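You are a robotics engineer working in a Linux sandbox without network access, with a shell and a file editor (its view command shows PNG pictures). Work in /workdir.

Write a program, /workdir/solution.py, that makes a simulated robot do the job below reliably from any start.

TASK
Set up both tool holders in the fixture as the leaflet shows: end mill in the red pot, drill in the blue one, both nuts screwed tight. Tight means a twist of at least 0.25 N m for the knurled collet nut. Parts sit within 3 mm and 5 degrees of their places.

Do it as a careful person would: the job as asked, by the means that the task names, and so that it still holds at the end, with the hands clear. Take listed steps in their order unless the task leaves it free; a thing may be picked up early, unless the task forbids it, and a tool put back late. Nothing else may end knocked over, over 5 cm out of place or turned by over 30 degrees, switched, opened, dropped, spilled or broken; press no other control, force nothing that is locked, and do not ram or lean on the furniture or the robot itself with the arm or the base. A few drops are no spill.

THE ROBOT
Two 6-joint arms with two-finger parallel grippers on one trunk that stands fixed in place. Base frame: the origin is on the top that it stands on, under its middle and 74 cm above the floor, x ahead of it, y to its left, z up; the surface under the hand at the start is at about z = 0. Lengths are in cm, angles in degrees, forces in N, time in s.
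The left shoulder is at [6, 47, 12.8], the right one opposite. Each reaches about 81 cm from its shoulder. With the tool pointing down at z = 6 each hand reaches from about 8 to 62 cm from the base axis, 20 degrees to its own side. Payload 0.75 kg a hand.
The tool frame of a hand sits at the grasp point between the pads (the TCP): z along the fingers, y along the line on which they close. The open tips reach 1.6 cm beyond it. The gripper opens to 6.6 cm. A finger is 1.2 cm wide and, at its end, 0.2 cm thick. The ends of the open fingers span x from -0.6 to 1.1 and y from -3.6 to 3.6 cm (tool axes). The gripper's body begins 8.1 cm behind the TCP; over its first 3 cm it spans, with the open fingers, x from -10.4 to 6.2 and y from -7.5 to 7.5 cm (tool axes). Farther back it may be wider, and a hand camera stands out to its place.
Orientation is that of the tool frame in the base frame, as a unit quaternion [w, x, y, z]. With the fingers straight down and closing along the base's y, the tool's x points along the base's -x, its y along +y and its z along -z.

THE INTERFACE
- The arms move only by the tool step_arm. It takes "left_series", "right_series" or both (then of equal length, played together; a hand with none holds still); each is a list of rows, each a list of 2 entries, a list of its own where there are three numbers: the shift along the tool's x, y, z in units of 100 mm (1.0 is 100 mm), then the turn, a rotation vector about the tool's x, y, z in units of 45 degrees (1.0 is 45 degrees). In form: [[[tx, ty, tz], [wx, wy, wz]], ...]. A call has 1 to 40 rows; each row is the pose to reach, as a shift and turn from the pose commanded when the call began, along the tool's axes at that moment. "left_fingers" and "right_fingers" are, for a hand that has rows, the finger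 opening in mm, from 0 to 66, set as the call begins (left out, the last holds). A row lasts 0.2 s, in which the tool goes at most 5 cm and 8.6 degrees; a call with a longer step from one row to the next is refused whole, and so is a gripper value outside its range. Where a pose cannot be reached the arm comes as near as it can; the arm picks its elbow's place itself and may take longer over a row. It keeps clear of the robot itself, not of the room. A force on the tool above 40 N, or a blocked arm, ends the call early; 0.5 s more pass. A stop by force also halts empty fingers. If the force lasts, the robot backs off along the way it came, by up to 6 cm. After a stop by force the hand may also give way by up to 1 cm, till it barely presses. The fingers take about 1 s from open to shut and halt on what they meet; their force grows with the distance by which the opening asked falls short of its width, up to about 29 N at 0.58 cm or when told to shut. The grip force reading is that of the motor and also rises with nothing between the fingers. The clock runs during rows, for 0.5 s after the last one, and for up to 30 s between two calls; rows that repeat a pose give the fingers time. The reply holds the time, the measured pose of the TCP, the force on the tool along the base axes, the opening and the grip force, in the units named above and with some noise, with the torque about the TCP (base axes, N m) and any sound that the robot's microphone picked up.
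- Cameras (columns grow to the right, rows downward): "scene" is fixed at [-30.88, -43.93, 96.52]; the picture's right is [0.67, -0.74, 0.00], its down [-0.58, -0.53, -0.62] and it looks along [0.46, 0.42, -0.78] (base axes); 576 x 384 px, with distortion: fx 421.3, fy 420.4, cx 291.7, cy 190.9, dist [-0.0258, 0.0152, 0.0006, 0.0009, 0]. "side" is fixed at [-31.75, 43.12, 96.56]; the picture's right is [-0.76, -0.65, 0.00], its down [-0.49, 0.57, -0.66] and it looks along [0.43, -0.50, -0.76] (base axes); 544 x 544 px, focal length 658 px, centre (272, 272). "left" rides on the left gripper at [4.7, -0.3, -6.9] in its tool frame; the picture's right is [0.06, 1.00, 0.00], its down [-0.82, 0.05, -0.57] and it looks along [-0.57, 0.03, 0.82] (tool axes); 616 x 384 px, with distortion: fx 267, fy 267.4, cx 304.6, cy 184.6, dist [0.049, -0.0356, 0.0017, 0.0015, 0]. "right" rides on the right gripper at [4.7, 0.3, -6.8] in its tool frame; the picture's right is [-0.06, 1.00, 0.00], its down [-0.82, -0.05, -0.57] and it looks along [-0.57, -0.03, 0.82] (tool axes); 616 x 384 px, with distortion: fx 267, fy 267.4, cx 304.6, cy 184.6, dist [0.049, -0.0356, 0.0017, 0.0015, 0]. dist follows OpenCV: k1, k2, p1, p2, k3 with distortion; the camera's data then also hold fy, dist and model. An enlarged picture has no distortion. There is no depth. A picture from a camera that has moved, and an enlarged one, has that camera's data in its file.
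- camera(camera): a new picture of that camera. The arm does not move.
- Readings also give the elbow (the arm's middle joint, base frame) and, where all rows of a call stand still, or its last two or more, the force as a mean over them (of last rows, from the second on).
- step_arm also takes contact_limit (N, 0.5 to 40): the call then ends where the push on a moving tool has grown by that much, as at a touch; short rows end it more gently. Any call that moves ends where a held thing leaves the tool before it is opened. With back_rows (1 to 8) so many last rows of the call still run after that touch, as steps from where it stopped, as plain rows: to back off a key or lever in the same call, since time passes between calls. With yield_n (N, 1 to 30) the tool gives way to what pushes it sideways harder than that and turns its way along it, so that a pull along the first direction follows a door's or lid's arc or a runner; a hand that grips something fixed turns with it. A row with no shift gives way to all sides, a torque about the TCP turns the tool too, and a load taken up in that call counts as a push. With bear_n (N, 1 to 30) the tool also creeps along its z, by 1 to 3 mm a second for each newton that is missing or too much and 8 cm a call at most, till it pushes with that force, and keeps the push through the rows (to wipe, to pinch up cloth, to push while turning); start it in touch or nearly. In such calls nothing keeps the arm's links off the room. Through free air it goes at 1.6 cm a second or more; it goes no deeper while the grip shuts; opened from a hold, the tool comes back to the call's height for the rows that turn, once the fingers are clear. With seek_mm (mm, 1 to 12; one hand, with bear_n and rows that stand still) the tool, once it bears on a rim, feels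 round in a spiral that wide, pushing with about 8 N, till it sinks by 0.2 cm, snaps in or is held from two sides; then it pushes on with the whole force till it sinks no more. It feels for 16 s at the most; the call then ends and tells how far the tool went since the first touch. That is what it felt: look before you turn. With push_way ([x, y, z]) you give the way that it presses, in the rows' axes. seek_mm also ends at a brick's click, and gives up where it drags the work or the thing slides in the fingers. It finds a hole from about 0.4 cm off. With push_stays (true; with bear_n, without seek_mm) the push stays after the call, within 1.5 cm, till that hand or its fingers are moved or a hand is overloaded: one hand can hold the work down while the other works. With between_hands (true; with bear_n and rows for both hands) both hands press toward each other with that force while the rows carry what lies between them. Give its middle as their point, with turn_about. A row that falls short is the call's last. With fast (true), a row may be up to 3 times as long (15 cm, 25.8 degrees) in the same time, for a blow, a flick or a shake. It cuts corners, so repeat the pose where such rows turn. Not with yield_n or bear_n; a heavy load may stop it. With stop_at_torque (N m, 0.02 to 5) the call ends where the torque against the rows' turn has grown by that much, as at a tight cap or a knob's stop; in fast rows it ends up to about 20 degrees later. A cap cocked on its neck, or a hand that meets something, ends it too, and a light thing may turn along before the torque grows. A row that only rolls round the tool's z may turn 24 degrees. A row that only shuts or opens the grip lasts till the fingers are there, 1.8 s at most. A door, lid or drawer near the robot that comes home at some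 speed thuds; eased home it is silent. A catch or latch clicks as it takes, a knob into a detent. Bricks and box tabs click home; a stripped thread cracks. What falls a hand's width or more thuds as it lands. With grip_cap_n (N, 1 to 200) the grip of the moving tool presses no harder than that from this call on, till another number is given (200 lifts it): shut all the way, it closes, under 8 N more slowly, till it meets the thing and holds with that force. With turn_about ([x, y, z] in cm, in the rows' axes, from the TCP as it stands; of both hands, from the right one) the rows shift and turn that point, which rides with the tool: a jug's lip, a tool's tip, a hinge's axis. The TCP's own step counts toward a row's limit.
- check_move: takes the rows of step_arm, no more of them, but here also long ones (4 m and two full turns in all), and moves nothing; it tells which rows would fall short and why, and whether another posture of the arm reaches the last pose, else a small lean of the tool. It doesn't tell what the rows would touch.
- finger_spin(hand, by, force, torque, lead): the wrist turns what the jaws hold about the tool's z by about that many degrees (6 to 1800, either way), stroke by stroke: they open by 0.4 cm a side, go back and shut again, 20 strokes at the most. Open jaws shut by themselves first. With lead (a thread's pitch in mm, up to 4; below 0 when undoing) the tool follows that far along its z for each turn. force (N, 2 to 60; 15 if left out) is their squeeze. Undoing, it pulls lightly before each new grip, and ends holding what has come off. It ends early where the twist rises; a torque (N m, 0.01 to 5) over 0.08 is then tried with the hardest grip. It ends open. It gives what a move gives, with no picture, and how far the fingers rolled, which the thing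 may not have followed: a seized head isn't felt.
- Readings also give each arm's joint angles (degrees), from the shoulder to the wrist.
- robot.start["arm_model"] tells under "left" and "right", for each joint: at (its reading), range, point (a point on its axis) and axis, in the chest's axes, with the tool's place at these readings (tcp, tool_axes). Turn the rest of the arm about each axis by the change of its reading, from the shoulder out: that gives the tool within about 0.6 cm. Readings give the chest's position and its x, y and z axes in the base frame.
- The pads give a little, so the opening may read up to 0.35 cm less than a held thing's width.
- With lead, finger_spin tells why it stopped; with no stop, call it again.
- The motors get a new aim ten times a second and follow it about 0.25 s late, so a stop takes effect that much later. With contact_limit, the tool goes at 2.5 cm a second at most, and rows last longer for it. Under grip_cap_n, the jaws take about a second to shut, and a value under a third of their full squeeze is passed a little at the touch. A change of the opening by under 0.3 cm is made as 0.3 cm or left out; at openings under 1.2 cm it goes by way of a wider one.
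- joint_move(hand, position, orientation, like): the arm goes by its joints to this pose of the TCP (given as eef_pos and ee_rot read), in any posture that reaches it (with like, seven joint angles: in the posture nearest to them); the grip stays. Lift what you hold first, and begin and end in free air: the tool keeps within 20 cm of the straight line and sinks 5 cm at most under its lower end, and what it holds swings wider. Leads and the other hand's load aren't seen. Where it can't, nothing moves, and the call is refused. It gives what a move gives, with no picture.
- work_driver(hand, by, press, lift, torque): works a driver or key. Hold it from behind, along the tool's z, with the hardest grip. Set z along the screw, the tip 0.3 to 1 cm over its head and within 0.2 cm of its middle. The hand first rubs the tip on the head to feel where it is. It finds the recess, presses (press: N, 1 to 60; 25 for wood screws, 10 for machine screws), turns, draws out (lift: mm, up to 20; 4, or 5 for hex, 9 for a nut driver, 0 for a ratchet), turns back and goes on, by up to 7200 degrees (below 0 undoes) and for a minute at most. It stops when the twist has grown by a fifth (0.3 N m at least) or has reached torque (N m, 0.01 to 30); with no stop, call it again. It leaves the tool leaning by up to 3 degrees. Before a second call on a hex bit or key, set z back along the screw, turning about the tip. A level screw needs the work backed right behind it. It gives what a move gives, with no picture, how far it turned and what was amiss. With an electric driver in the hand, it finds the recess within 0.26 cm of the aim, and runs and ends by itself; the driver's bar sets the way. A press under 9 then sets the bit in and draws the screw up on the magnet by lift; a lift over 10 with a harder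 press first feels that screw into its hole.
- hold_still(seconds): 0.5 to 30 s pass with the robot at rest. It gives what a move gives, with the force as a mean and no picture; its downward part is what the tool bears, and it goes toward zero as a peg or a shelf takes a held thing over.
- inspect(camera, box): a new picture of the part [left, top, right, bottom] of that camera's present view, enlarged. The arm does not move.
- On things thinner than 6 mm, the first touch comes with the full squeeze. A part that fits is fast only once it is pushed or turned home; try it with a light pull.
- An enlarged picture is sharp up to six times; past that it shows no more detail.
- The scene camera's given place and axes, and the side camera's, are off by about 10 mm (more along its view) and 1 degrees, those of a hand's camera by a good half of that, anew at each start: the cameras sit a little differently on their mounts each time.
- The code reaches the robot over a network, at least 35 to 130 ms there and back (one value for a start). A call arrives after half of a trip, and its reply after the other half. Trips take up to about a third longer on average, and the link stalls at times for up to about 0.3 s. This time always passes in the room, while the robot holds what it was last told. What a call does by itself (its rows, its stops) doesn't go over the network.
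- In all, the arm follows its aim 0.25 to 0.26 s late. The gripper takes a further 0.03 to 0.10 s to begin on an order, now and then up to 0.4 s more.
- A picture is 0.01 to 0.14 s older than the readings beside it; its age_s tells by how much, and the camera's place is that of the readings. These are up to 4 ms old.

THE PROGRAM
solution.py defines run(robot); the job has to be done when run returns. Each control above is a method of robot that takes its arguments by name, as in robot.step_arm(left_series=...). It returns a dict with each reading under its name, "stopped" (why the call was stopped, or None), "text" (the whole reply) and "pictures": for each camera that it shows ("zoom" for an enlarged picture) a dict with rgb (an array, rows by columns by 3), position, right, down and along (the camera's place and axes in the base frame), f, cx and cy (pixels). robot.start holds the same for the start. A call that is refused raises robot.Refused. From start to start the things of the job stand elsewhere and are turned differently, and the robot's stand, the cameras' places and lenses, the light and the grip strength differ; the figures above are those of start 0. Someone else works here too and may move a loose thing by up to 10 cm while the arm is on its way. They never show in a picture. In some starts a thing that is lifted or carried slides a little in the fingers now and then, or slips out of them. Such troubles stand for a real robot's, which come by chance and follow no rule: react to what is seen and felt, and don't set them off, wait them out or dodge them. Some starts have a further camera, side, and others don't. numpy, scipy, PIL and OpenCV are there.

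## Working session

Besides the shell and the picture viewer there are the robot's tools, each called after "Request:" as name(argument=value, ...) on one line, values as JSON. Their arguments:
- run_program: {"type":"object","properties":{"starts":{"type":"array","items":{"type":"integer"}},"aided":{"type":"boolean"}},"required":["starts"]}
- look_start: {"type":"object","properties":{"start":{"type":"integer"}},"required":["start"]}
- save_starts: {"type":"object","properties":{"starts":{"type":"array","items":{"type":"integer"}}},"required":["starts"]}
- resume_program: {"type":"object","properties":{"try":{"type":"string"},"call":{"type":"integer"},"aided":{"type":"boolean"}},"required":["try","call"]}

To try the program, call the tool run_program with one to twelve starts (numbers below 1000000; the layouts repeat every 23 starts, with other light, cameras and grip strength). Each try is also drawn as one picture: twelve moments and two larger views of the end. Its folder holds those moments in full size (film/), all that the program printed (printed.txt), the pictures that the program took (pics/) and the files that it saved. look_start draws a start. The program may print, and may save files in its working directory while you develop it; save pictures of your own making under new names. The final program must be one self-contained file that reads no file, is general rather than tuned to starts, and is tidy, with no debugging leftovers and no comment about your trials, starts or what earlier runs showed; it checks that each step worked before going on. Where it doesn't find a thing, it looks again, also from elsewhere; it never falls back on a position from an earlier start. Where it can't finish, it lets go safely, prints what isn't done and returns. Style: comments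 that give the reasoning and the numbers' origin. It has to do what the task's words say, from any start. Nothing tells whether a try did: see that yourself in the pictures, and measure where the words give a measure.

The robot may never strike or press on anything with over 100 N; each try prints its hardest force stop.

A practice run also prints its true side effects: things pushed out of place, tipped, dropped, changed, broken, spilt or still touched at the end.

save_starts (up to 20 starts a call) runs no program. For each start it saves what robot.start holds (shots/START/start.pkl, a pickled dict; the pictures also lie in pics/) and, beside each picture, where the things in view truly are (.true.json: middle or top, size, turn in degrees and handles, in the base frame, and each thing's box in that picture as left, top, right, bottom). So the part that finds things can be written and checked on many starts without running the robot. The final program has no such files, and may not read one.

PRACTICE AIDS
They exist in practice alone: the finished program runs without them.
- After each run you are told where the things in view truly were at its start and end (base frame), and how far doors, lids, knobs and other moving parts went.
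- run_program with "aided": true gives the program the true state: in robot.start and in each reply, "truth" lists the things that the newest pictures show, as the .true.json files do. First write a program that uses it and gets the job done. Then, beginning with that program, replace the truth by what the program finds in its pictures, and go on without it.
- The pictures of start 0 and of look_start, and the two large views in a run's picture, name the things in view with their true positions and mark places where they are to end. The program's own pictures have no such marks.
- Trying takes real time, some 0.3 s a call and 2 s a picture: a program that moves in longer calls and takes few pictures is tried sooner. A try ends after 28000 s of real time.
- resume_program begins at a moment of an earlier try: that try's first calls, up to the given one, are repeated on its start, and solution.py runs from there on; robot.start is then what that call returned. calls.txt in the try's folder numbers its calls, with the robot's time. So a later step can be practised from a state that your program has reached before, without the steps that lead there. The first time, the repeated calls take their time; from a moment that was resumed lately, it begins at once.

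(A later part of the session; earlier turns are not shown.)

```bash
cd /workdir && cat src/60_hands.py src/70_job.py
```

```text
# ---------------------------------------------------------------------------------------------
# Taking parts up, carrying them and putting them down.
# ---------------------------------------------------------------------------------------------

# A way to hold a part: the height on it, its width there, how far the fingertips go past that
# point, how much less it is liked than the best way, and where across the pads it lies. Their
# middle is 0.35 cm beside the wrist's axis; a nut has to be on that axis to be spun.
# A holder is held by its flange, at its centre of mass: elsewhere its weight turns it in the pads.
Hold = namedtuple('Hold', 'height width depth cost aside', defaults=[0.35])
HOLDS = {(colour, part): holds for colour, shank in (('red', 1.2), ('blue', 0.8)) for part, holds in (
    ('holder', [Hold(8.2, 4.6, 1.0, 0), Hold(8.2, 4.6, 0.6, 1)]),
    ('collet', [Hold(2.75, 2.53, 0.5, 0)]),
    ('cutter', [Hold(6.2, shank, 1.0, 0), Hold(6.2, shank, 0.1, 1)]),
    ('nut', [Hold(1.4, 4.12, 0.9, 0, aside=0.0)]))}
# These only serve to move a part into the open.
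SPARE_HOLDS = {'holder': [Hold(5.95, 2.95, 1.2, 3), Hold(6.1, 3.0, 0.7, 4), Hold(5.5, 2.8, 0.7, 5),
                          Hold(10.3, 3.2, 0.8, 6)]}
MASSES = {'holder': 0.45, 'collet': 0.05, 'cutter': 0.05, 'nut': 0.1}  # kg, from steel's density
HOVER = 7.0  # From this far off, the fingertips clear every part by 3 cm and the camera sees it.

# Heights of a part's lower end over the table: lined up over its place, and when it is let go.
APPROACH = {'holder': (11.2, 3.1), 'collet': (15.6, 12.9), 'cutter': (16.7, 13.0), 'nut': (21.5, 14.6)}

Grasp = namedtuple('Grasp', 'arm hold grip opening')


def pad(hold):
    """The point in the tool's frame where the pads meet the part."""
    return np.array([hold.aside, 0, 1.6 - hold.depth])


def grip_for(hold, slant, turn=0.0):
    """A part's pose in the tool's frame, pinched across its axis. At slant 0 the fingers come
    from its top end, at 90 degrees from the side; turn is about its own axis."""
    return pose(pad(hold)) @ spin(Y, slant - np.pi) @ spin(Z, turn) @ pose(-hold.height * Z)


def about(point, turn):
    return pose(point) @ turn @ pose(-point)


class Hands(Bench):
    """grasp says how the part in the hand was taken."""
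    grasp = None

    def over_pot(self, name, z):
        """The pose of a part on its pot's axis, with its lower end at the height z."""
        return self.things['fixture'].T @ pose((POT_X[name[0]], 0, z))

    # -- planning -----------------------------------------------------------------------------

    def posture(self, arm, name, hold, grip):
        """Joints that hold a part upright over its pot, from which it can go straight down into
        it, with their cost. The part may face any way. None and inf if there are none."""
        top, bottom = APPROACH[name[1]]
        tools = self.over_pot(name, 0) @ spin(Z, np.arange(0, 360, 5) * DEG) @ inverse(grip)
        # The first is a centimetre too high, to have some reach in hand for corrections.
        beyond, high, near, low = (arm.solve(pose(z * Z) @ tools) for z in (top + 1, top, bottom + 0.7, bottom))
        swing = np.abs(high - low).max(1)
        good = np.flatnonzero(np.isfinite(beyond + near).all(1) & (swing < 40 * DEG))
        if not len(good):
            return None, np.inf
        gaps = arm.clearance(near[good], self.obstacles(name), hold.width + 1.0)
        # Bent wrists and elbows are the more exact, and roll joints should not be near their ends.
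        cost = (0.5 * np.abs(high[good][:, [3, 5]]).sum(1) + 2 * swing[good] - 2 * np.minimum(gaps, 1.5)
                - 2 * np.minimum(high[good][:, [2, 4]], 1).sum(1) + np.where(gaps < 0.5, np.inf, 7))
        return (high[good[cost.argmin()]], cost.min()) if np.isfinite(cost.min()) else (None, np.inf)

    def grasps(self, arm, name, T, holds, slants):
        """The clear ways to pinch a part at T, best first. slants gives each slant's cost."""
        part, others = Thing(KINDS[name].solid, T), self.obstacles(name)
        turn, slant = grid(np.arange(0, 360, 6) * DEG, list(slants)).T
        options = []
        for hold in holds:
            grips = grip_for(hold, slant, turn)
            tools = T @ inverse(grips)
            # Steep fingers are safest, and those that close level lift nothing as they shut.
            cost = (hold.cost + np.tile(list(slants.values()), 60) + np.abs(arm.solve(tools)[:, 5]) / 3
                    + angle_between(tools[:, :3, 2], -Z) / (25 * DEG) + np.abs(tools[:, 2, 1]) * 4)
            for spare, extra in ((2.0, 0), (1.2, 0.6), (0.6, 1.5)):
                options += [(cost[k] + extra, min(hold.width + spare, WIDE_OPEN), hold, grips[k])
                            for k in np.flatnonzero((tools[:, 2, 2] < -0.5) & np.isfinite(cost))]
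        options.sort(key=lambda option: option[0])
        for first in range(0, len(options), 600):
            batch, found = options[first:first + 600], []
            for opening, hold in {option[1:3] for option in batch}:
                costs, grips = map(np.array, zip(*[(o[0], o[3]) for o in batch if o[1:3] == (opening, hold)]))
                low, near, high = (arm.solve(T @ inverse(grips) @ pose(-back * Z)) for back in (0, 0.8, HOVER))
                room = arm.clearance(near, others, opening)
                clear = (room > 0.2) & (np.abs(high - low).max(1) < 40 * DEG)
                for qs, things, gape, least in ((low, [], opening, min(0.12 * hold.width, 0.4)),
                                                (low, others, opening, 0.1), (high, others, opening, 1.2),
                                                (low, [part], hold.width + 0.3, 0.1)):
                    if clear.any():
                        clear[clear] = arm.clearance(qs[clear], things, gape) > least
                costs += 4 * np.maximum(1 - room, 0)
                found += [(costs[k], Grasp(arm, hold, grips[k], opening)) for k in np.flatnonzero(clear)]
            yield from (grasp for _, grasp in sorted(found, key=lambda item: item[0])[:20])

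    def lift_path(self, grasp, name, T):
        """Joint waypoints that raise a part from T till it is 1.5 cm clear of everything, or None.
        Near the wall lamp or the end of its reach, the arm may have to tilt the hand as it rises."""
        arm, others, tool = grasp.arm, self.obstacles(name), T @ inverse(grasp.grip)
        rises = np.outer(np.arange(1, 16), Z)
        skin = place(pose(rises) @ T, KINDS[name].solid.creases[::3, :3])
        gaps = np.min([thing.gap(skin.reshape(-1, 3)).reshape(len(rises), -1).min(1) for thing in others], 0)
        rises = rises[:max(3, 1 + np.argmax(np.r_[gaps[:-1] > 1.5, True]))]
        point = place(tool, pad(grasp.hold))
        sideways = np.cross(Z, unit(point - arm.shoulder[:3, 3]))
        for tilt in (0, 15, -15) if gaps[1] > 0.5 else (0,):
            turns = spin(sideways, tilt * DEG * np.linspace(0, 1, len(rises)))
            qs = arm.solve(pose(rises) @ about(point, turns) @ tool)
            if np.isfinite(qs).all() and np.abs(np.diff(qs, axis=0)).max() < 12 * DEG:
                if (arm.clearance(qs, others, grasp.hold.width) > np.minimum(0.1 * rises[:, 2], 1)).all():
                    return qs
        return None

    def choose(self, name, T, direct):
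        """The best grasp of the nearer arm that has one, for a part at T, or None.

        The part keeps its slant in the hand, so with direct the hand must be able to take on that
        slant at the pot. Under 40 degrees a finger could sink into one of a holder's slots."""
        holds = HOLDS[name] + ([] if direct else SPARE_HOLDS.get(name[1], []))
        for arm in sorted((self.left, self.right), key=lambda arm: -arm.sign * T[1, 3]):
            slants = {}
            for slant in np.arange(-120, 121, 10) * DEG:
                cost = 0 if abs(slant) > 35 * DEG or name[1] != 'holder' else np.inf
                if direct and cost == 0:
                    cost = np.inf if abs(slant) > 75 * DEG else self.slant_cost(arm, name, slant)
                if np.isfinite(cost):
                    slants[slant] = cost
            for grasp in self.grasps(arm, name, T, holds, slants) if slants else ():
                if self.lift_path(grasp, name, T) is not None:
                    return grasp
        return None

    def slant_cost(self, arm, name, slant):
        """How awkward a slant is at the pot. Near -33 degrees the camera sees a part end on."""
        hold = HOLDS[name][0]
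        cost = self.posture(arm, name, hold, grip_for(hold, slant))[1] / 2 + abs(slant) / (25 * DEG)
        return cost + 3 * max(0, 1 - abs(slant + 33 * DEG) / (30 * DEG)) + (slant > 0 and name[1] == 'holder')

    # -- taking up ----------------------------------------------------------------------------

    def confirm(self, view, name):
        """Sharpen a part's pose from a near view. False if it is no longer there."""
        thing, others = self.things[name], self.known(name)
        view.expect([TABLE] + others)
        upright = thing.T[2, 2] > 0.9999
        spread = np.diag([0.25, 0.25] + ([0.03, 0.002, 0.002, 0.2] if upright else [0.08, 0.03, 0.03, 0.04]))
        guess, score = polish(thing.solid, thing.T @ turns_of(thing.solid), [view], spread)
        fit = Fit(thing.solid, guess, [view], others, spread)
        there = fit.support > 0.4 and score > 0.2 and np.linalg.norm(fit.T[:3, 3] - thing.T[:3, 3]) < 1.0
        if there:
            thing.T = fit.T
        return there

    def take(self, grasp, name):
        """Go to just above a part, look once more, go down, shut the fingers and lift."""
        arm, hold, thing = self.use(grasp.arm), grasp.hold, self.things[name]
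        before, tool = thing.T, thing.T @ inverse(grasp.grip)
        self.travel(arm, arm.solve(tool @ pose(-HOVER * Z)), opening=grasp.opening)
        view = self.look(arm)
        self.views.clear()
        if not self.confirm(view, name):
            raise Stuck(f'the {describe(name)} is no longer where it was')
        # The hand follows the part's axis, but not its turn about that axis, which does not matter.
        tool = pose(thing.T[:3, 3]) @ aligning(before[:3, 2], thing.T[:3, 2]) @ pose(-before[:3, 3]) @ tool
        near = tool @ pose(-(HOVER - 1) * Z)
        self.move(arm, np.vstack([arm.line(near), arm.line(tool @ pose(-0.2 * Z), near)]), 7, free=False)
        if not arm.settle(pad(hold), place(tool, pad(hold)), 0.15):
            raise Stuck(f'the fingers did not get down to the {describe(name)}')
        arm.fingers(0)
        # The pads give by up to 0.35 cm, and across its slots a flange is 0.3 cm narrower.
        if not hold.width - 0.75 < arm.opening < 2 * thing.solid.high[1] + 0.25 or arm.opening < 0.3:
            raise Stuck(f'the fingers missed the {describe(name)}')
        # The pads centre the part and square it to themselves.
        grip = inverse(arm.tool) @ thing.T
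        grip = about(pad(hold), aligning(grip[:3, 2], unit(grip[:3, 2] * (1, 0, 1)))) @ grip
        grip[1, 3] = 0
        path = self.lift_path(grasp._replace(grip=grip), name, arm.tool @ grip)
        self.held[name], self.grasp, arm.load = grip, grasp, MASSES[name[1]]
        self.move(arm, self.lift_path(grasp, name, before) if path is None else path, 8, free=False)
        self.measure(arm, name)

    # -- in the hand --------------------------------------------------------------------------

    def measure(self, arm, name):
        """See how the part sits in the fingers. It can slide and swing between the pads only, and
        mostly does neither; so a wide search has to do clearly better than a narrow one."""
        if arm.opening < 0.5 * self.grasp.hold.width:
            self.let_go(arm)
            raise Stuck(f'the {describe(name)} slipped out of the fingers')
        view = self.look(arm)
        thing, others = self.things[name], self.known(name)
        view.expect([TABLE] + others)
        hinge, fits = view.tool @ pose(pad(self.grasp.hold)), []
        narrow, wide = (freedom(thing.solid, thing.T, hinge, np.array([slide, 0.03, slide, 0.01, swing, 0.01]))
                        for slide, swing in ((0.12, 2 * DEG), (0.5, 20 * DEG)))
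        turned = thing.T @ turns_of(thing.solid)
        trials = nudged(thing.solid, np.resize(turned, (4000, 4, 4)), RNG.normal(size=(4000, 6)) @ wide.T)
        for poses, bonus in ((turned, 0.05), (trials[np.argsort(-view.rate(thing.solid, trials, 12))[:12]], 0)):
            guess, score = polish(thing.solid, poses, [view], narrow)
            fit = Fit(thing.solid, guess, [view], others, narrow)
            fits.append((fit.support + score + bonus, fit))
        fit = max(fits, key=lambda item: item[0])[1]
        thing.T, self.held[name] = fit.T, inverse(view.tool) @ fit.T
        return view

    def let_go(self, arm):
        """Open a little first, so that a round part comes to rest between the fingers."""
        self.held.clear()
        self.views.clear()
        arm.fingers(arm.opening + 0.35)
        arm.fingers(min(self.grasp.hold.width + 1.0, WIDE_OPEN))
        arm.load = 0.0

    def line_up(self, arm, name, foot, tolerance):
        """By sight, bring the held part upright with its foot at this point."""
        for _ in range(4):
            self.measure(arm, name)
            T = self.things[name].T
            if np.linalg.norm(T[:3, 3] - foot) < 0.6 and angle_between(T[:3, 2], Z) < 1.5 * DEG:
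                break
            path = arm.line(pose(foot) @ aligning(T[:3, 2], Z) @ pose(-T[:3, 3]) @ arm.tool)
            if np.isfinite(path).all():
                self.move(arm, path, 5)
        if not arm.settle(self.held[name][:3, 3], foot, tolerance):
            raise Stuck(f'the {describe(name)} cannot be lined up')

    def lower(self, arm, by, speed=5):
        """Go straight down (up, for less than 0). Returns how far short of that the hand stops."""
        goal = pose(-by * Z) @ arm.tool
        self.move(arm, arm.line(goal), speed, free=False)
        return arm.tool[2, 3] - goal[2, 3]

    def withdraw(self, arm, by=HOVER):
        """Back off along the fingers, as far as the arm reaches that way."""
        path = arm.line(arm.tool @ pose(-by * Z))
        self.move(arm, path[np.isfinite(path[:, 0])], 10, free=False)

    def put_down(self, arm, name):
        """Set the held part on a free piece of table, so that it is easily taken up again.

        It goes down upright or lying, as it is nearer to being; a holder or a cutter always lying."""
        solid, grip = KINDS[name].solid, self.held[name]
        T = arm.tool @ grip
        upright = abs(T[2, 2]) > 0.7 and name[1] in ('collet', 'nut')
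        axis = Z * np.sign(T[2, 2]) if upright else unit(T[:3, 2] * (1, 1, 0) - 0.01 * arm.tool[:3, 2] * (1, 1, 0))
        level = aligning(T[:3, 2], axis) @ pose(-T[:3, 3]) @ T
        level = pose((solid.middle[2] if upright else solid.high[1]) * Z) @ level @ pose(-solid.middle)
        spots, yaws = some(TABLE_TOP[(np.abs(TABLE_TOP - (20, 20 * arm.sign)) < (24, 22)).all(1)], 2500), RNG.random(2500)
        poses = pose(np.insert(spots, 2, 0, axis=1)) @ spin(Z, yaws * 2 * np.pi) @ level
        others = self.obstacles()
        axis = place(poses, np.outer(np.linspace(0, solid.high[2], 5), Z)).reshape(-1, 3)
        room = np.min([thing.gap(axis).reshape(len(poses), -1).min(1) for thing in others], 0) - solid.high[1]
        # The hand's poses for putting it there, and for taking it up again at a slant of 60 degrees.
        tools = poses @ inverse(grip)
        lying = pose(poses[:, :3, 3]) @ spin(Z, heading(poses[:, :3, 2])) @ spin(Y, np.pi / 2)
        again = tools if upright else lying @ inverse(grip_for(HOLDS[name][0], -60 * DEG, np.pi))
        # Raised by 3 cm or more, the hand should have that much room all round.
        qs = arm.solve(np.stack([pose(HOVER * Z) @ tools, pose(3 * Z) @ tools, pose(3 * Z) @ again,
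                                 again @ pose(-HOVER * Z), tools, again], 1))
        cost = effort(arm.q, qs[:, 0]) - np.minimum(room, 6) + np.where(np.isfinite(qs).all((1, 2)), 0, np.nan)
        for k in np.argsort(cost)[:np.isfinite(cost).sum()]:
            if room[k] > 2 and (arm.clearance(qs[k, :4], others, WIDE_OPEN) > 2.5).all():
                self.travel(arm, qs[k, 0], 15)
                self.measure(arm, name)
                self.set_down(arm, name, poses[k])
                return
        raise Stuck(f'there is no room to put the {describe(name)} down')

    def set_down(self, arm, name, T):
        """Lower the held part till it lies as in T. If it has swung in the fingers, the end that
        touches the table first stays there while the hand goes on along an arc."""
        thing, point = self.things[name], place(arm.tool, pad(self.grasp.hold))
        skin = place(thing.T, thing.solid.creases[:, :3])
        lowest = skin[skin[:, 2].argmin()]
        lever, height = point - lowest, place(T, self.grasp.hold.height * Z)[2]
        # Aiming 0.4 cm too low sets it down with some 4 N; dropped, it would roll away.
        heights = np.linspace(max(lever[2], height), height - 0.4, 6)
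        run = np.sqrt(np.maximum(lever @ lever - heights ** 2, 0)) - np.linalg.norm(lever[:2])
        shifts = np.outer(np.maximum(run, 0), unit(lever * (1, 1, 0))) + np.outer(heights - point[2], Z)
        self.move(arm, np.vstack([arm.line(pose(shifts[0]) @ arm.tool), arm.solve(pose(shifts) @ arm.tool)]), 6, free=False)
        thing.T = pose(shifts[-1] * (1, 1, 0)) @ T
        self.let_go(arm)
        self.withdraw(arm)

    def fetch(self, name):
        """Take a part so that it can be put in its place, if need be by way of the open table."""
        for _ in range(3):
            grasp = self.choose(name, self.things[name].T, True)
            if grasp is not None:
                self.take(grasp, name)
                return grasp.arm
            grasp = self.choose(name, self.things[name].T, False)
            if grasp is None:
                break
            self.take(grasp, name)
            self.put_down(grasp.arm, name)
            self.find(name)
        raise Stuck(f'the fingers cannot get at the {describe(name)}')
# ---------------------------------------------------------------------------------------------
# The job.
# ---------------------------------------------------------------------------------------------

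# Heights of the parts' lower ends over the table when they are in place.
SEATS = {'holder': 1.95, 'collet': 12.7, 'cutter': 12.0, 'nut': 13.8}
BY_NOSE = Hold(11.6, 3.2, 1.2, 0)


class Job(Hands):

    def seat(self, name, z=None):
        return self.over_pot(name, SEATS[name[1]] if z is None else z)

    def inspect(self, arm, name, heights):
        """Look at a part in its pot from two sides, and fit its height and its turn."""
        solid, others = KINDS[name].solid, self.known(name)
        self.things[name] = Thing(solid, self.seat(name, heights[0]))
        views = []
        for _ in range(2):
            views.append(self.look_over(arm, name, views, 25 * DEG))
            views[-1].expect([TABLE] + others)
        yaws = np.arange(0, 180, 5 if solid is HOLDER else 180) * DEG
        poses = np.array([self.seat(name, z) @ spin(Z, yaws) for z in np.arange(*heights, 0.1)]).reshape(-1, 4, 4)
        scores = rate(solid, poses, views, 4)
        spread = np.diag([0.05, 0.05, 0.1, 0.01, 0.01, 0.06])
        guess, _ = polish(solid, poses[np.argsort(-scores)[:6]], views, spread)
        fit = Fit(solid, guess, views, others, spread * 2)
        self.things[name].T = fit.T
        return fit

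    def bring(self, name, tolerance):
        """Fetch a part and line it up over its pot."""
        arm = self.fetch(name)
        q = self.posture(arm, name, self.grasp.hold, self.held[name])[0]
        if q is None:
            raise Stuck(f'the {describe(name)} cannot be held over its pot')
        self.travel(arm, q, 15)
        self.line_up(arm, name, self.over_pot(name, APPROACH[name[1]][0])[:3, 3], tolerance)
        return arm

    def load_holder(self, name):
        """Put a holder into its pot. It will mostly come to rest on the keys."""
        arm, rest = self.bring(name, 0.15), APPROACH['holder'][1]
        if self.lower(arm, 4) > 0.7:
            raise Stuck(f'the {describe(name)} missed its pot')
        self.lower(arm, (arm.tool @ self.held[name])[2, 3] - rest)
        self.let_go(arm)
        self.things[name].T = self.seat(name, rest)
        self.withdraw(arm, 6)

    def grip_from_above(self, name, hold, sweep):
        """Bring the right hand's open fingers round a part in its pot, with the wrist free to turn
        clockwise by sweep. Returns the tool's poses along that turn."""
        arm, grip = self.use(self.right), grip_for(hold, 0)
        self.grasp = Grasp(arm, hold, grip, min(hold.width + 1.4, WIDE_OPEN))
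        seat, best = self.seat(name, self.things[name].T[2, 3]), (np.inf, None)
        others = [thing for key, thing in self.things.items() if key[0] != name[0]] + FEET + ROOM
        for start in np.arange(0, 360, 10) * DEG:
            tools = seat @ spin(Z, start - np.linspace(0, sweep, 14)) @ inverse(grip)
            qs = arm.solve(np.concatenate([[tools[0] @ pose(-HOVER * Z)], tools]))
            if np.isfinite(qs).all() and np.abs(np.diff(qs, axis=0)).max() < 40 * DEG:
                cost = np.abs(qs[:, 5]).max() - 2 * min(arm.clearance(qs, others, self.grasp.opening).min(), 1.5)
                best = min(best, (cost, tools), key=lambda item: item[0])
        if best[1] is None:
            raise Stuck(f'the right hand cannot turn the {describe(name)}')
        tool = best[1][0]
        self.travel(arm, arm.solve(tool @ pose(-HOVER * Z)), opening=self.grasp.opening)
        self.look(arm)
        self.move(arm, arm.line(tool @ pose(-0.2 * Z)), 6, free=False)
        arm.settle(pad(hold), place(tool, pad(hold)), 0.07)
        return best[1]

    def turn_holder(self, name):
        """Turn a holder that rests on the keys, bearing down lightly, till its slots drop over them.

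        That takes half a turn at most. At 20 degrees/s it has 0.2 s to drop within the slots' play."""
        arm, tools = self.right, self.grip_from_above(name, BY_NOSE, 190 * DEG)
        arm.fingers(0, 20)
        # The arm yields by 1 cm to about 10 N.
        path = arm.solve(pose(-1.3 * Z) @ tools)
        self.move(arm, path[:1], 4, free=False)
        arm.follow(path[1:], 4, free=False, turning=20, stop_at_torque=0.2)
        self.let_go(arm)
        self.withdraw(arm, 5)

    def load_collet(self, name):
        arm = self.bring(name, 0.08)
        self.lower(arm, (arm.tool @ self.held[name])[2, 3] - APPROACH['collet'][1], 3)
        self.let_go(arm)
        self.withdraw(arm, 5)

    def load_cutter(self, name):
        arm = self.bring(name, 0.04)
        self.measure(arm, name)
        self.lower(arm, 1.8, 2)
        self.measure(arm, name)
        self.lower(arm, (arm.tool @ self.held[name])[2, 3] - APPROACH['cutter'][1], 3)
        self.let_go(arm)
        self.withdraw(arm, 5)

    def load_nut(self, name):
        arm = self.bring(name, 0.08)
        self.lower(arm, 3, 4)
        self.line_up(arm, name, self.over_pot(name, 17)[:3, 3], 0.06)
        self.lower(arm, (arm.tool @ self.held[name])[2, 3] - APPROACH['nut'][1], 3)
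        self.let_go(arm)
        self.withdraw(arm, 8)
```

```bash
cd /workdir && cat src/30_vision.py; cat dev/hooks.py dev/hooks2.py dev/x_all.py dev/lg.sh dev/ed.py dev/util.py
```

```text
# ---------------------------------------------------------------------------------------------
# Seeing: colours say roughly where a solid is, edges say exactly where.
# ---------------------------------------------------------------------------------------------

def colour_features(rgb):
    """log(red/green), log(blue/green) and log brightness, at half size to calm the grain."""
    log = np.log(cv2.pyrDown(rgb.astype(np.float32)) + 4)
    return np.dstack([log[..., 0] - log[..., 1], log[..., 2] - log[..., 1], log.mean(-1)])


def table_colour(features, otherwise):
    """Features of the green table top, if a twentieth of the picture shows it."""
    green = (features[..., 0] < -0.14) & (features[..., 1] < 0.1) & (features[..., 2] > 3.6)
    return np.median(features[green], 0) if green.mean() > 0.05 else otherwise


class View:
    """A picture from a hand's camera, made free of distortion."""

    def __init__(self, picture, arm):
        self.arm, self.q, self.opening, self.load = arm, arm.q, arm.opening, arm.load
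        self.f, self.centre = picture['f'], np.array([picture['cx'], picture['cy']])
        self.rgb = np.ascontiguousarray(picture['rgb'])
        if picture.get('dist') is not None:
            lens, ideal = [np.array([[self.f, 0, self.centre[0]], [0, fy, self.centre[1]], [0, 0, 1]])
                           for fy in (picture['fy'], self.f)]
            self.rgb = cv2.undistort(self.rgb, lens, np.array(picture['dist'], float), None, ideal)
        self.smooth = cv2.GaussianBlur(self.rgb.astype(np.float32), (0, 0), 0.8)
        self.size = np.array(self.rgb.shape[1::-1])
        # An edge has to stand well clear of this camera's grain (grey levels per pixel).
        slope = np.linalg.norm(self.smooth[:, 2:] - self.smooth[:, :-2], axis=2) / 2
        self.faint = max(2.0, 3 * np.median(slope))
        self.place()

    def place(self):
        """Take the camera's pose from the arm's present calibration."""
        self.tool = self.arm.tool_at(self.q, self.load)
        self.T = self.tool @ self.arm.mount
        self.eye = self.T[:3, 3]

    def project(self, points):
        """Pixels of points given in the camera's frame."""
        return self.f * points[..., :2] / np.maximum(points[..., 2:], 1e-3) + self.centre

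    def cells(self, points):
        """Row and column of points in the half-size maps, and which lie in the picture."""
        uv = self.project(points)
        inside = ((uv > 3) & (uv < self.size - 4)).all(-1)
        cell = (np.where(inside[..., None], uv, 0) / 2 + 0.5).astype(int)
        return cell[..., 1], cell[..., 0], inside

    @cached_property
    def rays(self):
        vu = grid(np.arange(0, self.size[1], 2), np.arange(0, self.size[0], 2))
        return unit(np.c_[(vu[:, ::-1] - self.centre) / self.f, np.ones(len(vu))])

    def as_map(self, values):
        return values.reshape((self.size[::-1] + 1) // 2)

    @cached_property
    def cover(self):
        """Distance to the hand's own fingers in each cell, their outline widened by 4 px."""
        mount = self.arm.mount
        depth = make_fingers(self.opening).cast(mount[:3, 3], rotate(mount, self.rays))[0]
        return cv2.erode(self.as_map(np.minimum(depth, 1e3)).astype(np.float32), np.ones((5, 5)))

    def shows(self, points):
        """Which points (camera frame) are in the picture and not behind a finger."""
        row, column, inside = self.cells(points)
        return inside & (np.linalg.norm(points, axis=-1) < self.cover[row, column])

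    @cached_property
    def likeness(self):
        """Log likelihood of each paint in each cell; a twentieth of the cells may be anything."""
        features = colour_features(self.rgb)
        features -= table_colour(features, self.arm.table_colour)
        maps = np.array([np.exp(-0.5 * (((features - mean) / spread) ** 2).sum(-1)) / np.prod(spread)
                         for mean, spread in PAINTS.values()])
        return np.log(maps + 0.05 * maps[PAINT['other']] + 0.05).astype(np.float32)

    def expect(self, known):
        """Work out how much better each paint explains each cell than the known things do."""
        rays = rotate(self.T, self.rays)
        depth, paint = np.full(len(rays), 1e3), np.full(len(rays), PAINT['other'])
        for thing in known:
            hit, colour = thing.cast(self.eye, rays)
            paint = np.where(hit < depth, colour, paint)
            depth = np.minimum(hit, depth)
        paint = self.as_map(paint)
        # A cell is explained by what is expected within one cell of it, or, 3 less well, by
        # anything at all.
        anything = self.likeness.max(0)
        explained = anything - 3
        for index in np.unique(paint):
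            near = cv2.dilate((paint == index).astype(np.uint8), np.ones((3, 3))) > 0
            like = self.likeness[index] if index < PAINT['paper'] else anything - 0.7
            explained = np.where(near, np.maximum(explained, like), explained)
        self.evidence = np.clip(self.likeness - explained, -3, 3) / 3
        self.depth = np.minimum(self.as_map(depth) + 0.2, self.cover)

    @cached_property
    def edge_distance(self):
        """For 8 edge directions, the distance in px from each cell to the nearest such edge."""
        gx, gy = (cv2.Sobel(self.smooth, cv2.CV_32F, *order) / 8 for order in ((1, 0), (0, 1)))
        channel = (gx * gx + gy * gy).argmax(-1)[..., None]
        gx, gy = (np.take_along_axis(g, channel, -1)[..., 0] for g in (gx, gy))
        edge = cv2.Canny((gx * 40).astype(np.int16), (gy * 40).astype(np.int16),
                         25 * self.faint, 50 * self.faint, L2gradient=True) > 0
        sector = np.arctan2(gx, -gy) / np.pi * 8
        masks = [~(edge & (np.abs(wrap(sector - k, 8)) < 0.85)) for k in range(8)]
        return np.array([cv2.distanceTransform(mask.astype(np.uint8), cv2.DIST_L2, 3)
                         for mask in masks]).clip(0, 30).astype(np.float16)

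    def glimpse(self, solid, local):
        """For poses in the camera's frame: the colour evidence at the solid's 64 points, which
        of these show, their paints, its 64 edge rows, and the area that it turns to the camera."""
        bearing = ((inverse(local)[:, :3, 3] - solid.middle) @ BEARINGS.T).argmax(1)
        points, paints, edges, area = (part[bearing] for part in solid.glimpses)
        points = place(local, points)
        row, column, seen = self.cells(points)
        seen &= np.linalg.norm(points, axis=-1) < self.depth[row, column]
        return self.evidence[paints, row, column] * seen, seen, paints, edges, area

    def rate(self, solid, poses, reach=None):
        """How well the solid fits here at each pose, from -1 to 1: by colour, and by edges
        within reach px if that is given. What is hidden or out of the picture counts 0."""
        local = inverse(self.T) @ poses
        evidence, _, _, edges, area = self.glimpse(solid, local)
        score = evidence.mean(1) * area
        if reach is None:
            return score
        points = place(local, edges[..., :3])
        row, column, seen = self.cells(points)
        seen &= np.linalg.norm(points, axis=-1) < self.depth[row, column] + 0.2
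        uv = self.project(points)
        along = self.project(points + 0.01 * rotate(local, edges[..., 3:])) - uv
        sector = np.round(heading(along) / np.pi * 8).astype(int) % 8
        uv = np.where(seen[..., None], uv + 0.5, 0).astype(int)
        near = 1 - np.minimum(self.edge_distance[sector, uv[..., 1], uv[..., 0]] / reach, 1)
        return (score + 2 * ((near - 0.25) * seen).mean(1)) / 2

    def edge_offsets(self, uv, normals, reach):
        """Distance along each normal to the likeliest edge within reach px, nan for none."""
        steps = np.arange(-reach - 1, reach + 1.01, 0.5)
        lines = uv[:, None] + normals[:, None] * steps[:, None]
        aside = normals[:, None, ::-1] * (1.5, -1.5)
        profile = sum(cv2.remap(self.smooth, (lines + k * aside).astype(np.float32), None,
                                cv2.INTER_LINEAR, borderMode=cv2.BORDER_REPLICATE)
                      for k in (-1, 0, 1)) / 3
        slope = np.linalg.norm(profile[:, 2:] - profile[:, :-2], axis=2)
        before, here, after = slope[:, :-2], slope[:, 1:-1], slope[:, 2:]
        peak = (here >= before) & (here > after) & (here > self.faint)
        merit = peak * np.minimum(here, 20) * np.exp(-0.5 * (steps[2:-2] / (0.6 * reach)) ** 2)
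        best = np.arange(len(uv)), merit.argmax(1)
        bend = np.minimum(before + after - 2 * here, -1e-6)[best]
        offset = steps[2:-2][best[1]] + 0.25 * (before - after)[best] / bend
        return np.where(merit[best] > 0, offset, np.nan)

    def edge_errors(self, solid, T, others, reach):
        """For the solid's visible edge points: px to the picture's edges, and how these change
        with a twist of the solid about its middle, along the world's axes."""
        rows = solid.outline(place(inverse(T), self.eye))
        world = place(T, rows[:, :3])
        local = place(inverse(self.T), world)
        seen = self.shows(local) if others is not None else self.cells(local)[2]
        for thing in others or ():
            seen[seen] = ~thing.hides(self.eye, world[seen])
        if not seen.any():
            return np.zeros(0), np.zeros((0, 6))
        world, local = world[seen], local[seen]
        uv = self.project(local)
        along = unit(self.project(local + 0.01 * rotate(inverse(self.T) @ T, rows[seen, 3:])) - uv)
        normals = along[:, ::-1] * (1, -1)
        slope = np.c_[normals, -(normals * local[:, :2]).sum(1) / local[:, 2]] * self.f / local[:, 2:]
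        slope = rotate(self.T, slope)
        lever = world - place(T, solid.middle)
        return self.edge_offsets(uv, normals, reach), np.c_[slope, np.cross(lever, slope)]


def nudged(solid, T, x):
    """The pose T after the twists x about the solid's middle, along the world's axes."""
    middle = pose(place(T, solid.middle))
    return middle @ twist(x) @ inverse(middle) @ T


def rate(solid, poses, views, reach=None):
    return sum(view.rate(solid, poses, reach) for view in views)


def agreement(solid, T, views, mark):
    """The mean evidence for the paint mark (or for all) where the solid at T would show it.
    Near views count for far more, as small patches blur into their surroundings from afar."""
    evidence, seen, paints = np.array(
        [view.glimpse(solid, inverse(view.T) @ T[None])[:3] for view in views]).swapaxes(0, 1)
    distances = np.linalg.norm([view.eye - place(T, solid.middle) for view in views], axis=1)
    marked = seen * (30 / np.maximum(distances, 15)[:, None, None]) ** 4
    if mark is not None:
        marked *= paints == PAINT[mark]
    return (evidence * marked).sum() / (marked.sum() + 1)


def freedom(solid, T, frame, sizes):
    """A spread for the solid at T, from the sizes of its twists about another frame's axes."""
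    axes = frame[:3, :3]
    lever = place(T, solid.middle) - frame[:3, 3]
    return np.block([[axes, np.cross(axes.T, lever).T], [np.zeros((3, 3)), axes]]) * sizes


def polish(solid, poses, views, spread):
    """The best pose near the given ones, by random trials that close in on it round by round."""
    for reach, scale, keep in ((10, 1, 12), (7, 0.5, 8), (5, 0.25, 5), (4, 0.12, 3), (3, 0.06, 1)):
        parents = poses[RNG.integers(len(poses), size=400)]
        steps = RNG.normal(size=(400, 6)) @ spread.T * scale
        poses = np.concatenate([poses, nudged(solid, parents, steps)])
        scores = rate(solid, poses, views, reach)
        poses = poses[np.argsort(-scores)[:keep]]
    return poses[0], scores.max()


class Fit:
    """A solid's pose fitted to edges. The columns of spread are twists that it may be off by.

    support is the share of its visible edge points that lie within a pixel of a picture's edge,
    count their number, and weight the inverse covariance of the twist that the edges give."""

    def __init__(self, solid, guess, views, others, spread, reaches=(5, 4, 3, 2, 2)):
        prior = np.linalg.inv(spread @ spread.T)
        self.T, moved = guess, np.zeros(6)
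        for reach in reaches:
            errors, slopes = map(np.concatenate, zip(
                *[view.edge_errors(solid, self.T, others, reach) for view in views]))
            found = np.isfinite(errors)
            errors, slopes, step = errors[found], slopes[found], np.zeros(6)
            for _ in range(4):
                # Cauchy weights, as some matches are wrong. Neighbours err alike, so one point
                # is trusted to 1 px only, though it is found to about a quarter of that.
                trust = 1 / (1 + ((errors - slopes @ step) / (0.25 * reach)) ** 2)
                self.weight = slopes.T @ (trust[:, None] * slopes)
                step = np.linalg.solve(self.weight + prior, slopes.T @ (trust * errors) - prior @ moved)
            self.T, moved = nudged(solid, self.T, step), moved + step
        self.count = len(found)
        self.support = (np.abs(errors - slopes @ step) < 1).sum() / max(self.count, 1)


def resting(solid, heights, tilts=(0,), yaws=1):
    """Poses with the solid's middle over the origin at these heights, leaning by these degrees."""
    height, tilt, yaw = grid(heights, tilts, np.arange(yaws) * 2 * np.pi / yaws).T
    return pose(np.outer(height, Z)) @ spin(Z, yaw) @ spin(Y, tilt * DEG) @ pose(-solid.middle)


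def search(solid, rests, spots, views, spread, count=3):
    """The best few poses for a solid, trying each rest at each spot (x, y).

    Spots where the pictures show nothing new in the solid's colours are passed over."""
    paints = np.unique(solid.paints[solid.paints != PAINT['other']])
    heights = place(rests, solid.middle)[:, 2].round(1)
    novelty = [cv2.blur(view.evidence[paints].max(0), (3, 3)) for view in views]
    poses = []
    for height in np.unique(heights):
        points, hope = np.c_[spots, np.full(len(spots), height)], 0
        for view, novel in zip(views, novelty):
            local = place(inverse(view.T), points)
            row, column, seen = view.cells(local)
            seen &= np.linalg.norm(local, axis=1) < view.depth[row, column] + solid.radius / 3
            hope = hope + novel[row, column] * seen
        best = np.argsort(-hope)[:min((hope > 0).sum(), 4000 // (heights == height).sum())]
        poses.append((pose(points[best] * (1, 1, 0))[:, None] @ rests[heights == height]).reshape(-1, 4, 4))
    poses = np.concatenate(poses)
    if not len(poses):
        return []
    scores, middles, found = rate(solid, poses, views), place(poses, solid.middle), []
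    while len(found) < count and len(poses):
        near = np.linalg.norm(middles - middles[scores.argmax()], axis=1) < 0.4 * solid.radius
        T, score = polish(solid, poses[near][np.argsort(-scores[near])[:8]], views, spread)
        found.append((score, T))
        poses, scores, middles = poses[~near], scores[~near], middles[~near]
    return [T for _, T in sorted(found, key=lambda item: -item[0])]
# ===== dev hooks (not in the final program) =====
import pickle as _pk, time as _tm, traceback as _tb
np.set_printoptions(precision=2, suppress=True, linewidth=200)
_LOG = open('log.txt', 'w')
_STATE = dict(t=0.0, n=0, views=[], calls=[], truth={}, bench=None, npic=0)
def log(*a):
    print(f"[{_STATE['n']:3d} {_STATE['t']:6.1f} c{_tm.process_time():5.0f}]", *a, file=_LOG, flush=True)
class _Spy:
    def __init__(s, r):
        s.r = r; s.start = r.start; s.Refused = r.Refused; s.note(r.start)
    def note(s, r):
        _STATE['t'] = r.get('time', _STATE['t'])
        _STATE['last_truth'] = r.get('truth')
    def __getattr__(s, name):
        def call(**kw):
            r = getattr(s.r, name)(**kw); _STATE['n'] += 1; s.note(r)
            _STATE['calls'].append((name, kw, {k: v for k, v in r.items() if k != 'pictures'}))
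            extra = [l for l in r['text'].split('\n') if any(w in l for w in ('leant', 'out of reach', 'sound', 'heard', 'thud', 'click', 'crack'))]
            if r.get('stopped') or extra: log('!!', name, r.get('stopped'), extra)
            return r
        return call
_vinit = View.__init__
def _view_init(s, picture, arm):
    _vinit(s, picture, arm); s.anchored = False
    s.rec = dict(n=_STATE['n'], side=arm.side, q=arm.q, opening=arm.opening, load=arm.load, meta={k: v for k, v in picture.items() if k != 'rgb'},
                 png=cv2.imencode('.jpg', picture['rgb'], [1, 98, cv2.IMWRITE_JPEG_SAMPLING_FACTOR, cv2.IMWRITE_JPEG_SAMPLING_FACTOR_444])[1], truth=_STATE.get('last_truth'))
    _STATE['views'].append(s.rec)
View.__init__ = _view_init
_vplace = View.place
def _snap(b):
    return {k: t.T.copy() for k, t in b.things.items()}
_look = Bench.look
def _bench_look(s, arm, *a, **k):
    v = _look(s, arm, *a, **k)
    v.rec.update(terms=arm.terms.copy(), seat=arm.seat, mount=arm.mount, things=_snap(s), anchored=v.anchored, table=arm.table_colour)
    log('look', len(_STATE['views']) - 1, arm.side, 'tcp', v.tool[:3, 3], 'q', (arm.q / DEG).round(), 'anch', v.anchored, _STATE.get('fit'))
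    return v
Bench.look = _bench_look
_finit = Fit.__init__
def _fit_init(s, solid, guess, *a, **k):
    _finit(s, solid, guess, *a, **k)
    _STATE['fit'] = (round(float(s.support), 2), s.count, round(float(np.linalg.norm(place(s.T, solid.middle) - place(guess, solid.middle))), 2))
Fit.__init__ = _fit_init
_binit = Bench.__init__
def _bench_init(s, robot):
    _STATE['bench'] = s; _binit(s, robot)
Bench.__init__ = _bench_init
def _save():
    b = _STATE['bench']
    _pk.dump(dict(views=_STATE['views'], calls=_STATE['calls'], things=_snap(b), arms={a.side: dict(terms=a.terms, seat=a.seat, mount=a.mount, table=a.table_colour, sightings=a.sightings) for a in (b.left, b.right)}), open('rec.pkl', 'wb'))
def wrap_run(f):
    def run(robot):
        try: f(_Spy(robot))
        except Exception:
            log(_tb.format_exc()); print(_tb.format_exc()[-200:])
        finally: _save()
    return run
_spot = Bench.spot
def _bench_spot(s, name, *a):
    _STATE['fit'] = None; T, sure = _spot(s, name, *a)
    log('spot', name, sure, None if T is None else (place(T, KINDS[name].solid.middle), round(angle_between(T[:3, 2], Z) / DEG)), _STATE.get('fit'))
    return T, sure
Bench.spot = _bench_spot
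if 'run' in globals(): run = wrap_run(run)
def _P(T): return f'{T[:3,3]} tilt {angle_between(T[:3,2],Z)/DEG:.1f}'
def _trace(cls, name, show):
    f = getattr(cls, name)
    def g(s, *a, **k):
        r = f(s, *a, **k)
        try: log(name, show(s, r, *a, **k))
        except Exception as e: log(name, 'show failed', repr(e))
        return r
    setattr(cls, name, g)
def _grip(g): return f'foot {g[:3,3]} slant {np.arctan2(-g[0,2],-g[2,2])/DEG:.1f} side {np.arcsin(g[1,2])/DEG:.1f}'
_trace(Hands, 'choose', lambda s, g, n, T, d: f'{n} {d} ' + ('None' if g is None else f'{g.arm.side} {tuple(g.hold)[:3]} open {g.opening:.1f} {_grip(g.grip)}'))
_trace(Hands, 'confirm', lambda s, r, v, n: f"{r} {_P(s.things[n].T)} {_STATE['fit']}")
_trace(Hands, 'measure', lambda s, r, a, n, *x: f"{_grip(s.held[n])} | {_P(s.things[n].T)} {_STATE['fit']} w {a.opening}")
_trace(Hands, 'lower', lambda s, r, a, by, *x: f"{by:.2f} short {r:.2f} tcp {a.tool[:3,3]} F {a.reply[a.side+'_ft_force']}")
_trace(Arm, 'settle', lambda a, r, p, t, tol: f"{r} miss {t-place(a.tool,p)}")
_trace(Arm, 'fingers', lambda a, r, *x: f"{x} -> {a.opening} {a.squeeze} z {a.tool[2,3]:.2f}")
_trace(Job, 'inspect', lambda s, r, a, n, *x: f"{n} {_P(inverse(s.seat(n,0))@r.T)} yaw {wrap(heading((inverse(s.seat(n))@r.T)[:3,0]),np.pi)/DEG:.1f} {r.support:.2f} {r.count}")
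_follow = Arm.follow
def _arm_follow(s, path, speed=20.0, free=True, **k):
    r = _follow(s, path, speed, free, **k); e = s.tool[:3, 3] - s.tool_at(np.asarray(path)[-1], s.load)[:3, 3]
    log('  go', s.side[0], 'v', speed, 'tcp', s.tool[:3, 3], 'err', e, 'dq', (s.q - np.asarray(path)[-1]) / DEG, 'F', np.array(s.reply[s.side + '_ft_force']).round(), 'M', s.reply[s.side + '_moment'][2])
    return r
Arm.follow = _arm_follow
def _after(cls, name):
    f = getattr(cls, name)
    def g(s, *a, **k):
        r = f(s, *a, **k); _STATE['views'][-1]['after'] = _snap(s); return r
    setattr(cls, name, g)
for _n in ('confirm', 'measure', 'inspect'): _after(Job, _n)
def checkpoint(b, label):
    arms = {a.side: {k: v for k, v in a.__dict__.items() if k not in ('robot', 'first_view')} for a in (b.left, b.right)}
    for d in arms.values(): d['reply'] = {k: v for k, v in d['reply'].items() if k != 'pictures'}
    _pk.dump(dict(arms=arms, things=_snap(b), held=b.held, n=_STATE['n'], active=b.active.side, first={r['side']: r for r in _STATE['views'][:2]},
                  grasp=b.grasp and b.grasp._replace(arm=b.grasp.arm.side)._asdict() | dict(hold=tuple(b.grasp.hold))), open(f'cp_{label}.pkl', 'wb'))
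    log('CHECKPOINT', label, 'call', _STATE['n'])
def restore(robot, run, label):
    C = _pk.load(open(f'/workdir/runs/{run}/cp_{label}.pkl', 'rb'))
    pics = {k: dict(r['meta'], rgb=cv2.imdecode(r['png'], 1)) for k, r in C['first'].items()}
    robot.start = dict(robot.start, pictures=pics); b = Job(robot); _STATE['n'] = C['n']
    for a in (b.left, b.right): a.__dict__.update(C['arms'][a.side]); a.first_view.__dict__.pop('cover', None)
    b.things = {k: Thing(FIXTURE if k == 'fixture' else KINDS[k].solid, T) for k, T in C['things'].items()}
    b.held, b.active = C['held'], getattr(b, C['active'])
    if C['grasp']: g = C['grasp']; b.grasp = Grasp(getattr(b, g['arm']), Hold(*g['hold']), g['grip'], g['opening'])
    return b
def truth_of(word):
    return [(np.array(t['centre']), t['tilt'], t['yaw']) for t in _STATE['views'][-1]['truth'] or () if word in t['name']]
def attempt(b, f, n):
    for k in range(3):
        try: return f(n)
        except Stuck as e:
            log('STUCK',e)
            a=b.active
            if b.held and a.opening>0.5*b.grasp.hold.width: raise
            b.held.clear(); b.views.clear(); a.load=0.0
            a.fingers(min(b.grasp.hold.width+1.5,6.6))
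            if a.tool[2,3]<10: b.withdraw(a)
            b.find(n)
@wrap_run
def run(robot):
    b=Job(robot)
    b.get_bearings(b.use(b.right)); b.get_bearings(b.use(b.left))
    for n in ('leaflet','stand',('red','holder'),('blue','holder')): b.find(n)
    cols=sorted(POT_X,key=lambda c:-np.linalg.norm(b.seat((c,'holder'))[:3,3]-b.left.shoulder[:3,3]))
    first,second=[(c,'holder') for c in cols]
    if b.choose(first,b.things[first].T,True) is None: b.things[first],b.things[second]=b.things[second],b.things[first]
    for n in (first,second): attempt(b,b.load_holder,n)
    b.use(b.right); b.find('board'); checkpoint(b,'turn')
    for n in (first,second):
        for k in range(3):
            fit=b.inspect(b.right,n,(1.6,3.2)); log(truth_of('holder'))
            if fit.T[2,3]<2.35: break
            b.turn_holder(n)
    for part in ('collet','cutter','nut'):
        for c in cols: b.find((c,part))
    for part,rng in (('collet',(11.8,14)),('cutter',(9.5,17)),('nut',(12.5,16.5))):
        checkpoint(b,part)
        for c in cols:
            attempt(b,getattr(b,'load_'+part),(c,part)); b.inspect(b.right,(c,part),rng); log(truth_of({'collet':c+' collet','cutter':'ill','nut':'nut'}[part]))
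    checkpoint(b,'spin')
#!/bin/bash
# lg.sh RUN [pattern-to-drop]
grep -v -E "${2:-  go |\] look |\] spot }" /workdir/runs/$1/log.txt | sed -E 's/ c +[0-9]+\]/]/; s/  +/ /g; s/\[ /[/g; s/\(.red., .(\w+).\)/R\1/; s/\(.blue., .(\w+).\)/B\1/' | cut -c1-${3:-170}
def edit(p,*pairs):
    p='/workdir/'+p; s=open(p).read()
    for a,b in zip(pairs[::2],pairs[1::2]):
        assert s.count(a)==1,(s.count(a),a)
        s=s.replace(a,b)
    open(p,'w').write(s)
def between(p,a,b,new):
    p='/workdir/'+p; s=open(p).read(); i=s.index(a); j=s.index(b,i) if b else len(s)
    open(p,'w').write(s[:i]+new+s[j:])
import sys,time,pickle,glob,json,os; sys.path[:0]=['/workdir/dev','/workdir']
import sol; from sol import *
from mont import mont
np.set_printoptions(precision=2,suppress=True,linewidth=190)
def pic(path):
    j=json.load(open(path[:-4]+'.json')); j['rgb']=cv2.imread(path)[...,::-1]; return j
def draw(v,items,scale=1.5,others=None,text=''):
    im=cv2.resize((255*(v.rgb[...,::-1]/255.)**0.7).astype(np.uint8),None,fx=scale,fy=scale,interpolation=cv2.INTER_CUBIC)
    for k,(solid,T) in enumerate(items):
        rows=solid.outline(place(inverse(T),v.eye)); W=place(T,rows[:,:3]); L=place(inverse(v.T),W); ok=v.shows(L)
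        for s2,T2 in items:
            if T2 is not T: ok[ok]=~Thing(s2,T2).hides(v.eye,W[ok])
        for u in (v.project(L[ok])+.5)*scale-.5: cv2.circle(im,tuple((u*16).round().astype(int).tolist()),12,[(0,255,255),(255,0,255),(255,255,0),(0,128,255)][k%4],-1,cv2.LINE_AA,4)
    cv2.putText(im,text,(4,16),0,.55,(255,255,255),1,cv2.LINE_AA)
    return im
class Stub:
    def __init__(s,start): s.start=start
    def camera(s,camera): return dict(pictures={camera:s.next})
def start_of(run):
    return pickle.load(open('/workdir/shots/%d/start.pkl'%int(run.split('start')[1]),'rb'))
def load(run):
    """views of a dev run, with the calibration that the run ended with"""
    R=pickle.load(open(f'/workdir/runs/{run}/rec.pkl','rb')); V=[]; b=None
    for r in R['views']:
        p=dict(r['meta']); p['rgb']=cv2.imdecode(r['png'],1); r['pic']=p
    st=dict(R['calls'][0][2]); st['pictures']={r['side']:r['pic'] for r in R['views'][:2]}
    b=Bench(Stub(st))
    for a in (b.left,b.right):
        A=R['arms'][a.side]; a.terms,a.seat,a.mount,a.table_colour,a.sightings=A['terms'],A['seat'],A['mount'],A['table'],A['sightings']
    return b,R
def view(b,r,then=False):
    a=getattr(b,r['side']); a.q,a.opening,a.load=r['q'],r['opening'],r['load']
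    if then and 'terms' in r: a.terms,a.mount,a.seat=r['terms'],r['mount'],r['seat']
    v=View(r['pic'],a); v.rec=r; return v
def state(run,k,cls=None,back=14):
    """the bench as it was just after view k"""
    b,R=load(run); h=(cls or Hands)(b.left.robot); h.left,h.right=b.left,b.right
    for r in R['views'][2:k+1]:
        a=getattr(h,r['side'])
        if 'terms' in r: a.terms,a.mount,a.seat=r['terms'],r['mount'],r['seat']
        a.q,a.opening,a.load=r['q'],r['opening'],r['load']
    r=R['views'][k]
    h.things={n:Thing(FIXTURE if n=='fixture' else KINDS[n].solid,T) for n,T in r['things'].items()}
    h.views=[view(h,x) for x in R['views'][max(2,k+1-back):k+1]]
    for a in (h.left,h.right): a.first_view.place()
    return h,R
def show(run,ks,names=None,scale=1.0,cols=2,crop=None,nxt=0):
    """views ks of a run, with the things as known just after (nxt=1: as known at the next look)"""
    b,R=load(run); ims=[]
    for k in ks:
        r=R['views'][k]; v=view(b,r,True); Ts=r.get('after',r['things'])
        items=[(FIXTURE if n=='fixture' else KINDS[n].solid,T) for n,T in Ts.items() if names is None and not isinstance(n,str) or names and (n in names or n[1] in names)]
        im=draw(v,items,scale,text=f'{run} {k}')
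        if crop: im=im[int(crop[1]*scale):int(crop[3]*scale),int(crop[0]*scale):int(crop[2]*scale)]
        ims.append(im)
    ims+=[ims[0]*0]*(-len(ims)%cols)
    return np.vstack([np.hstack(ims[i:i+cols]) for i in range(0,len(ims),cols)])
```

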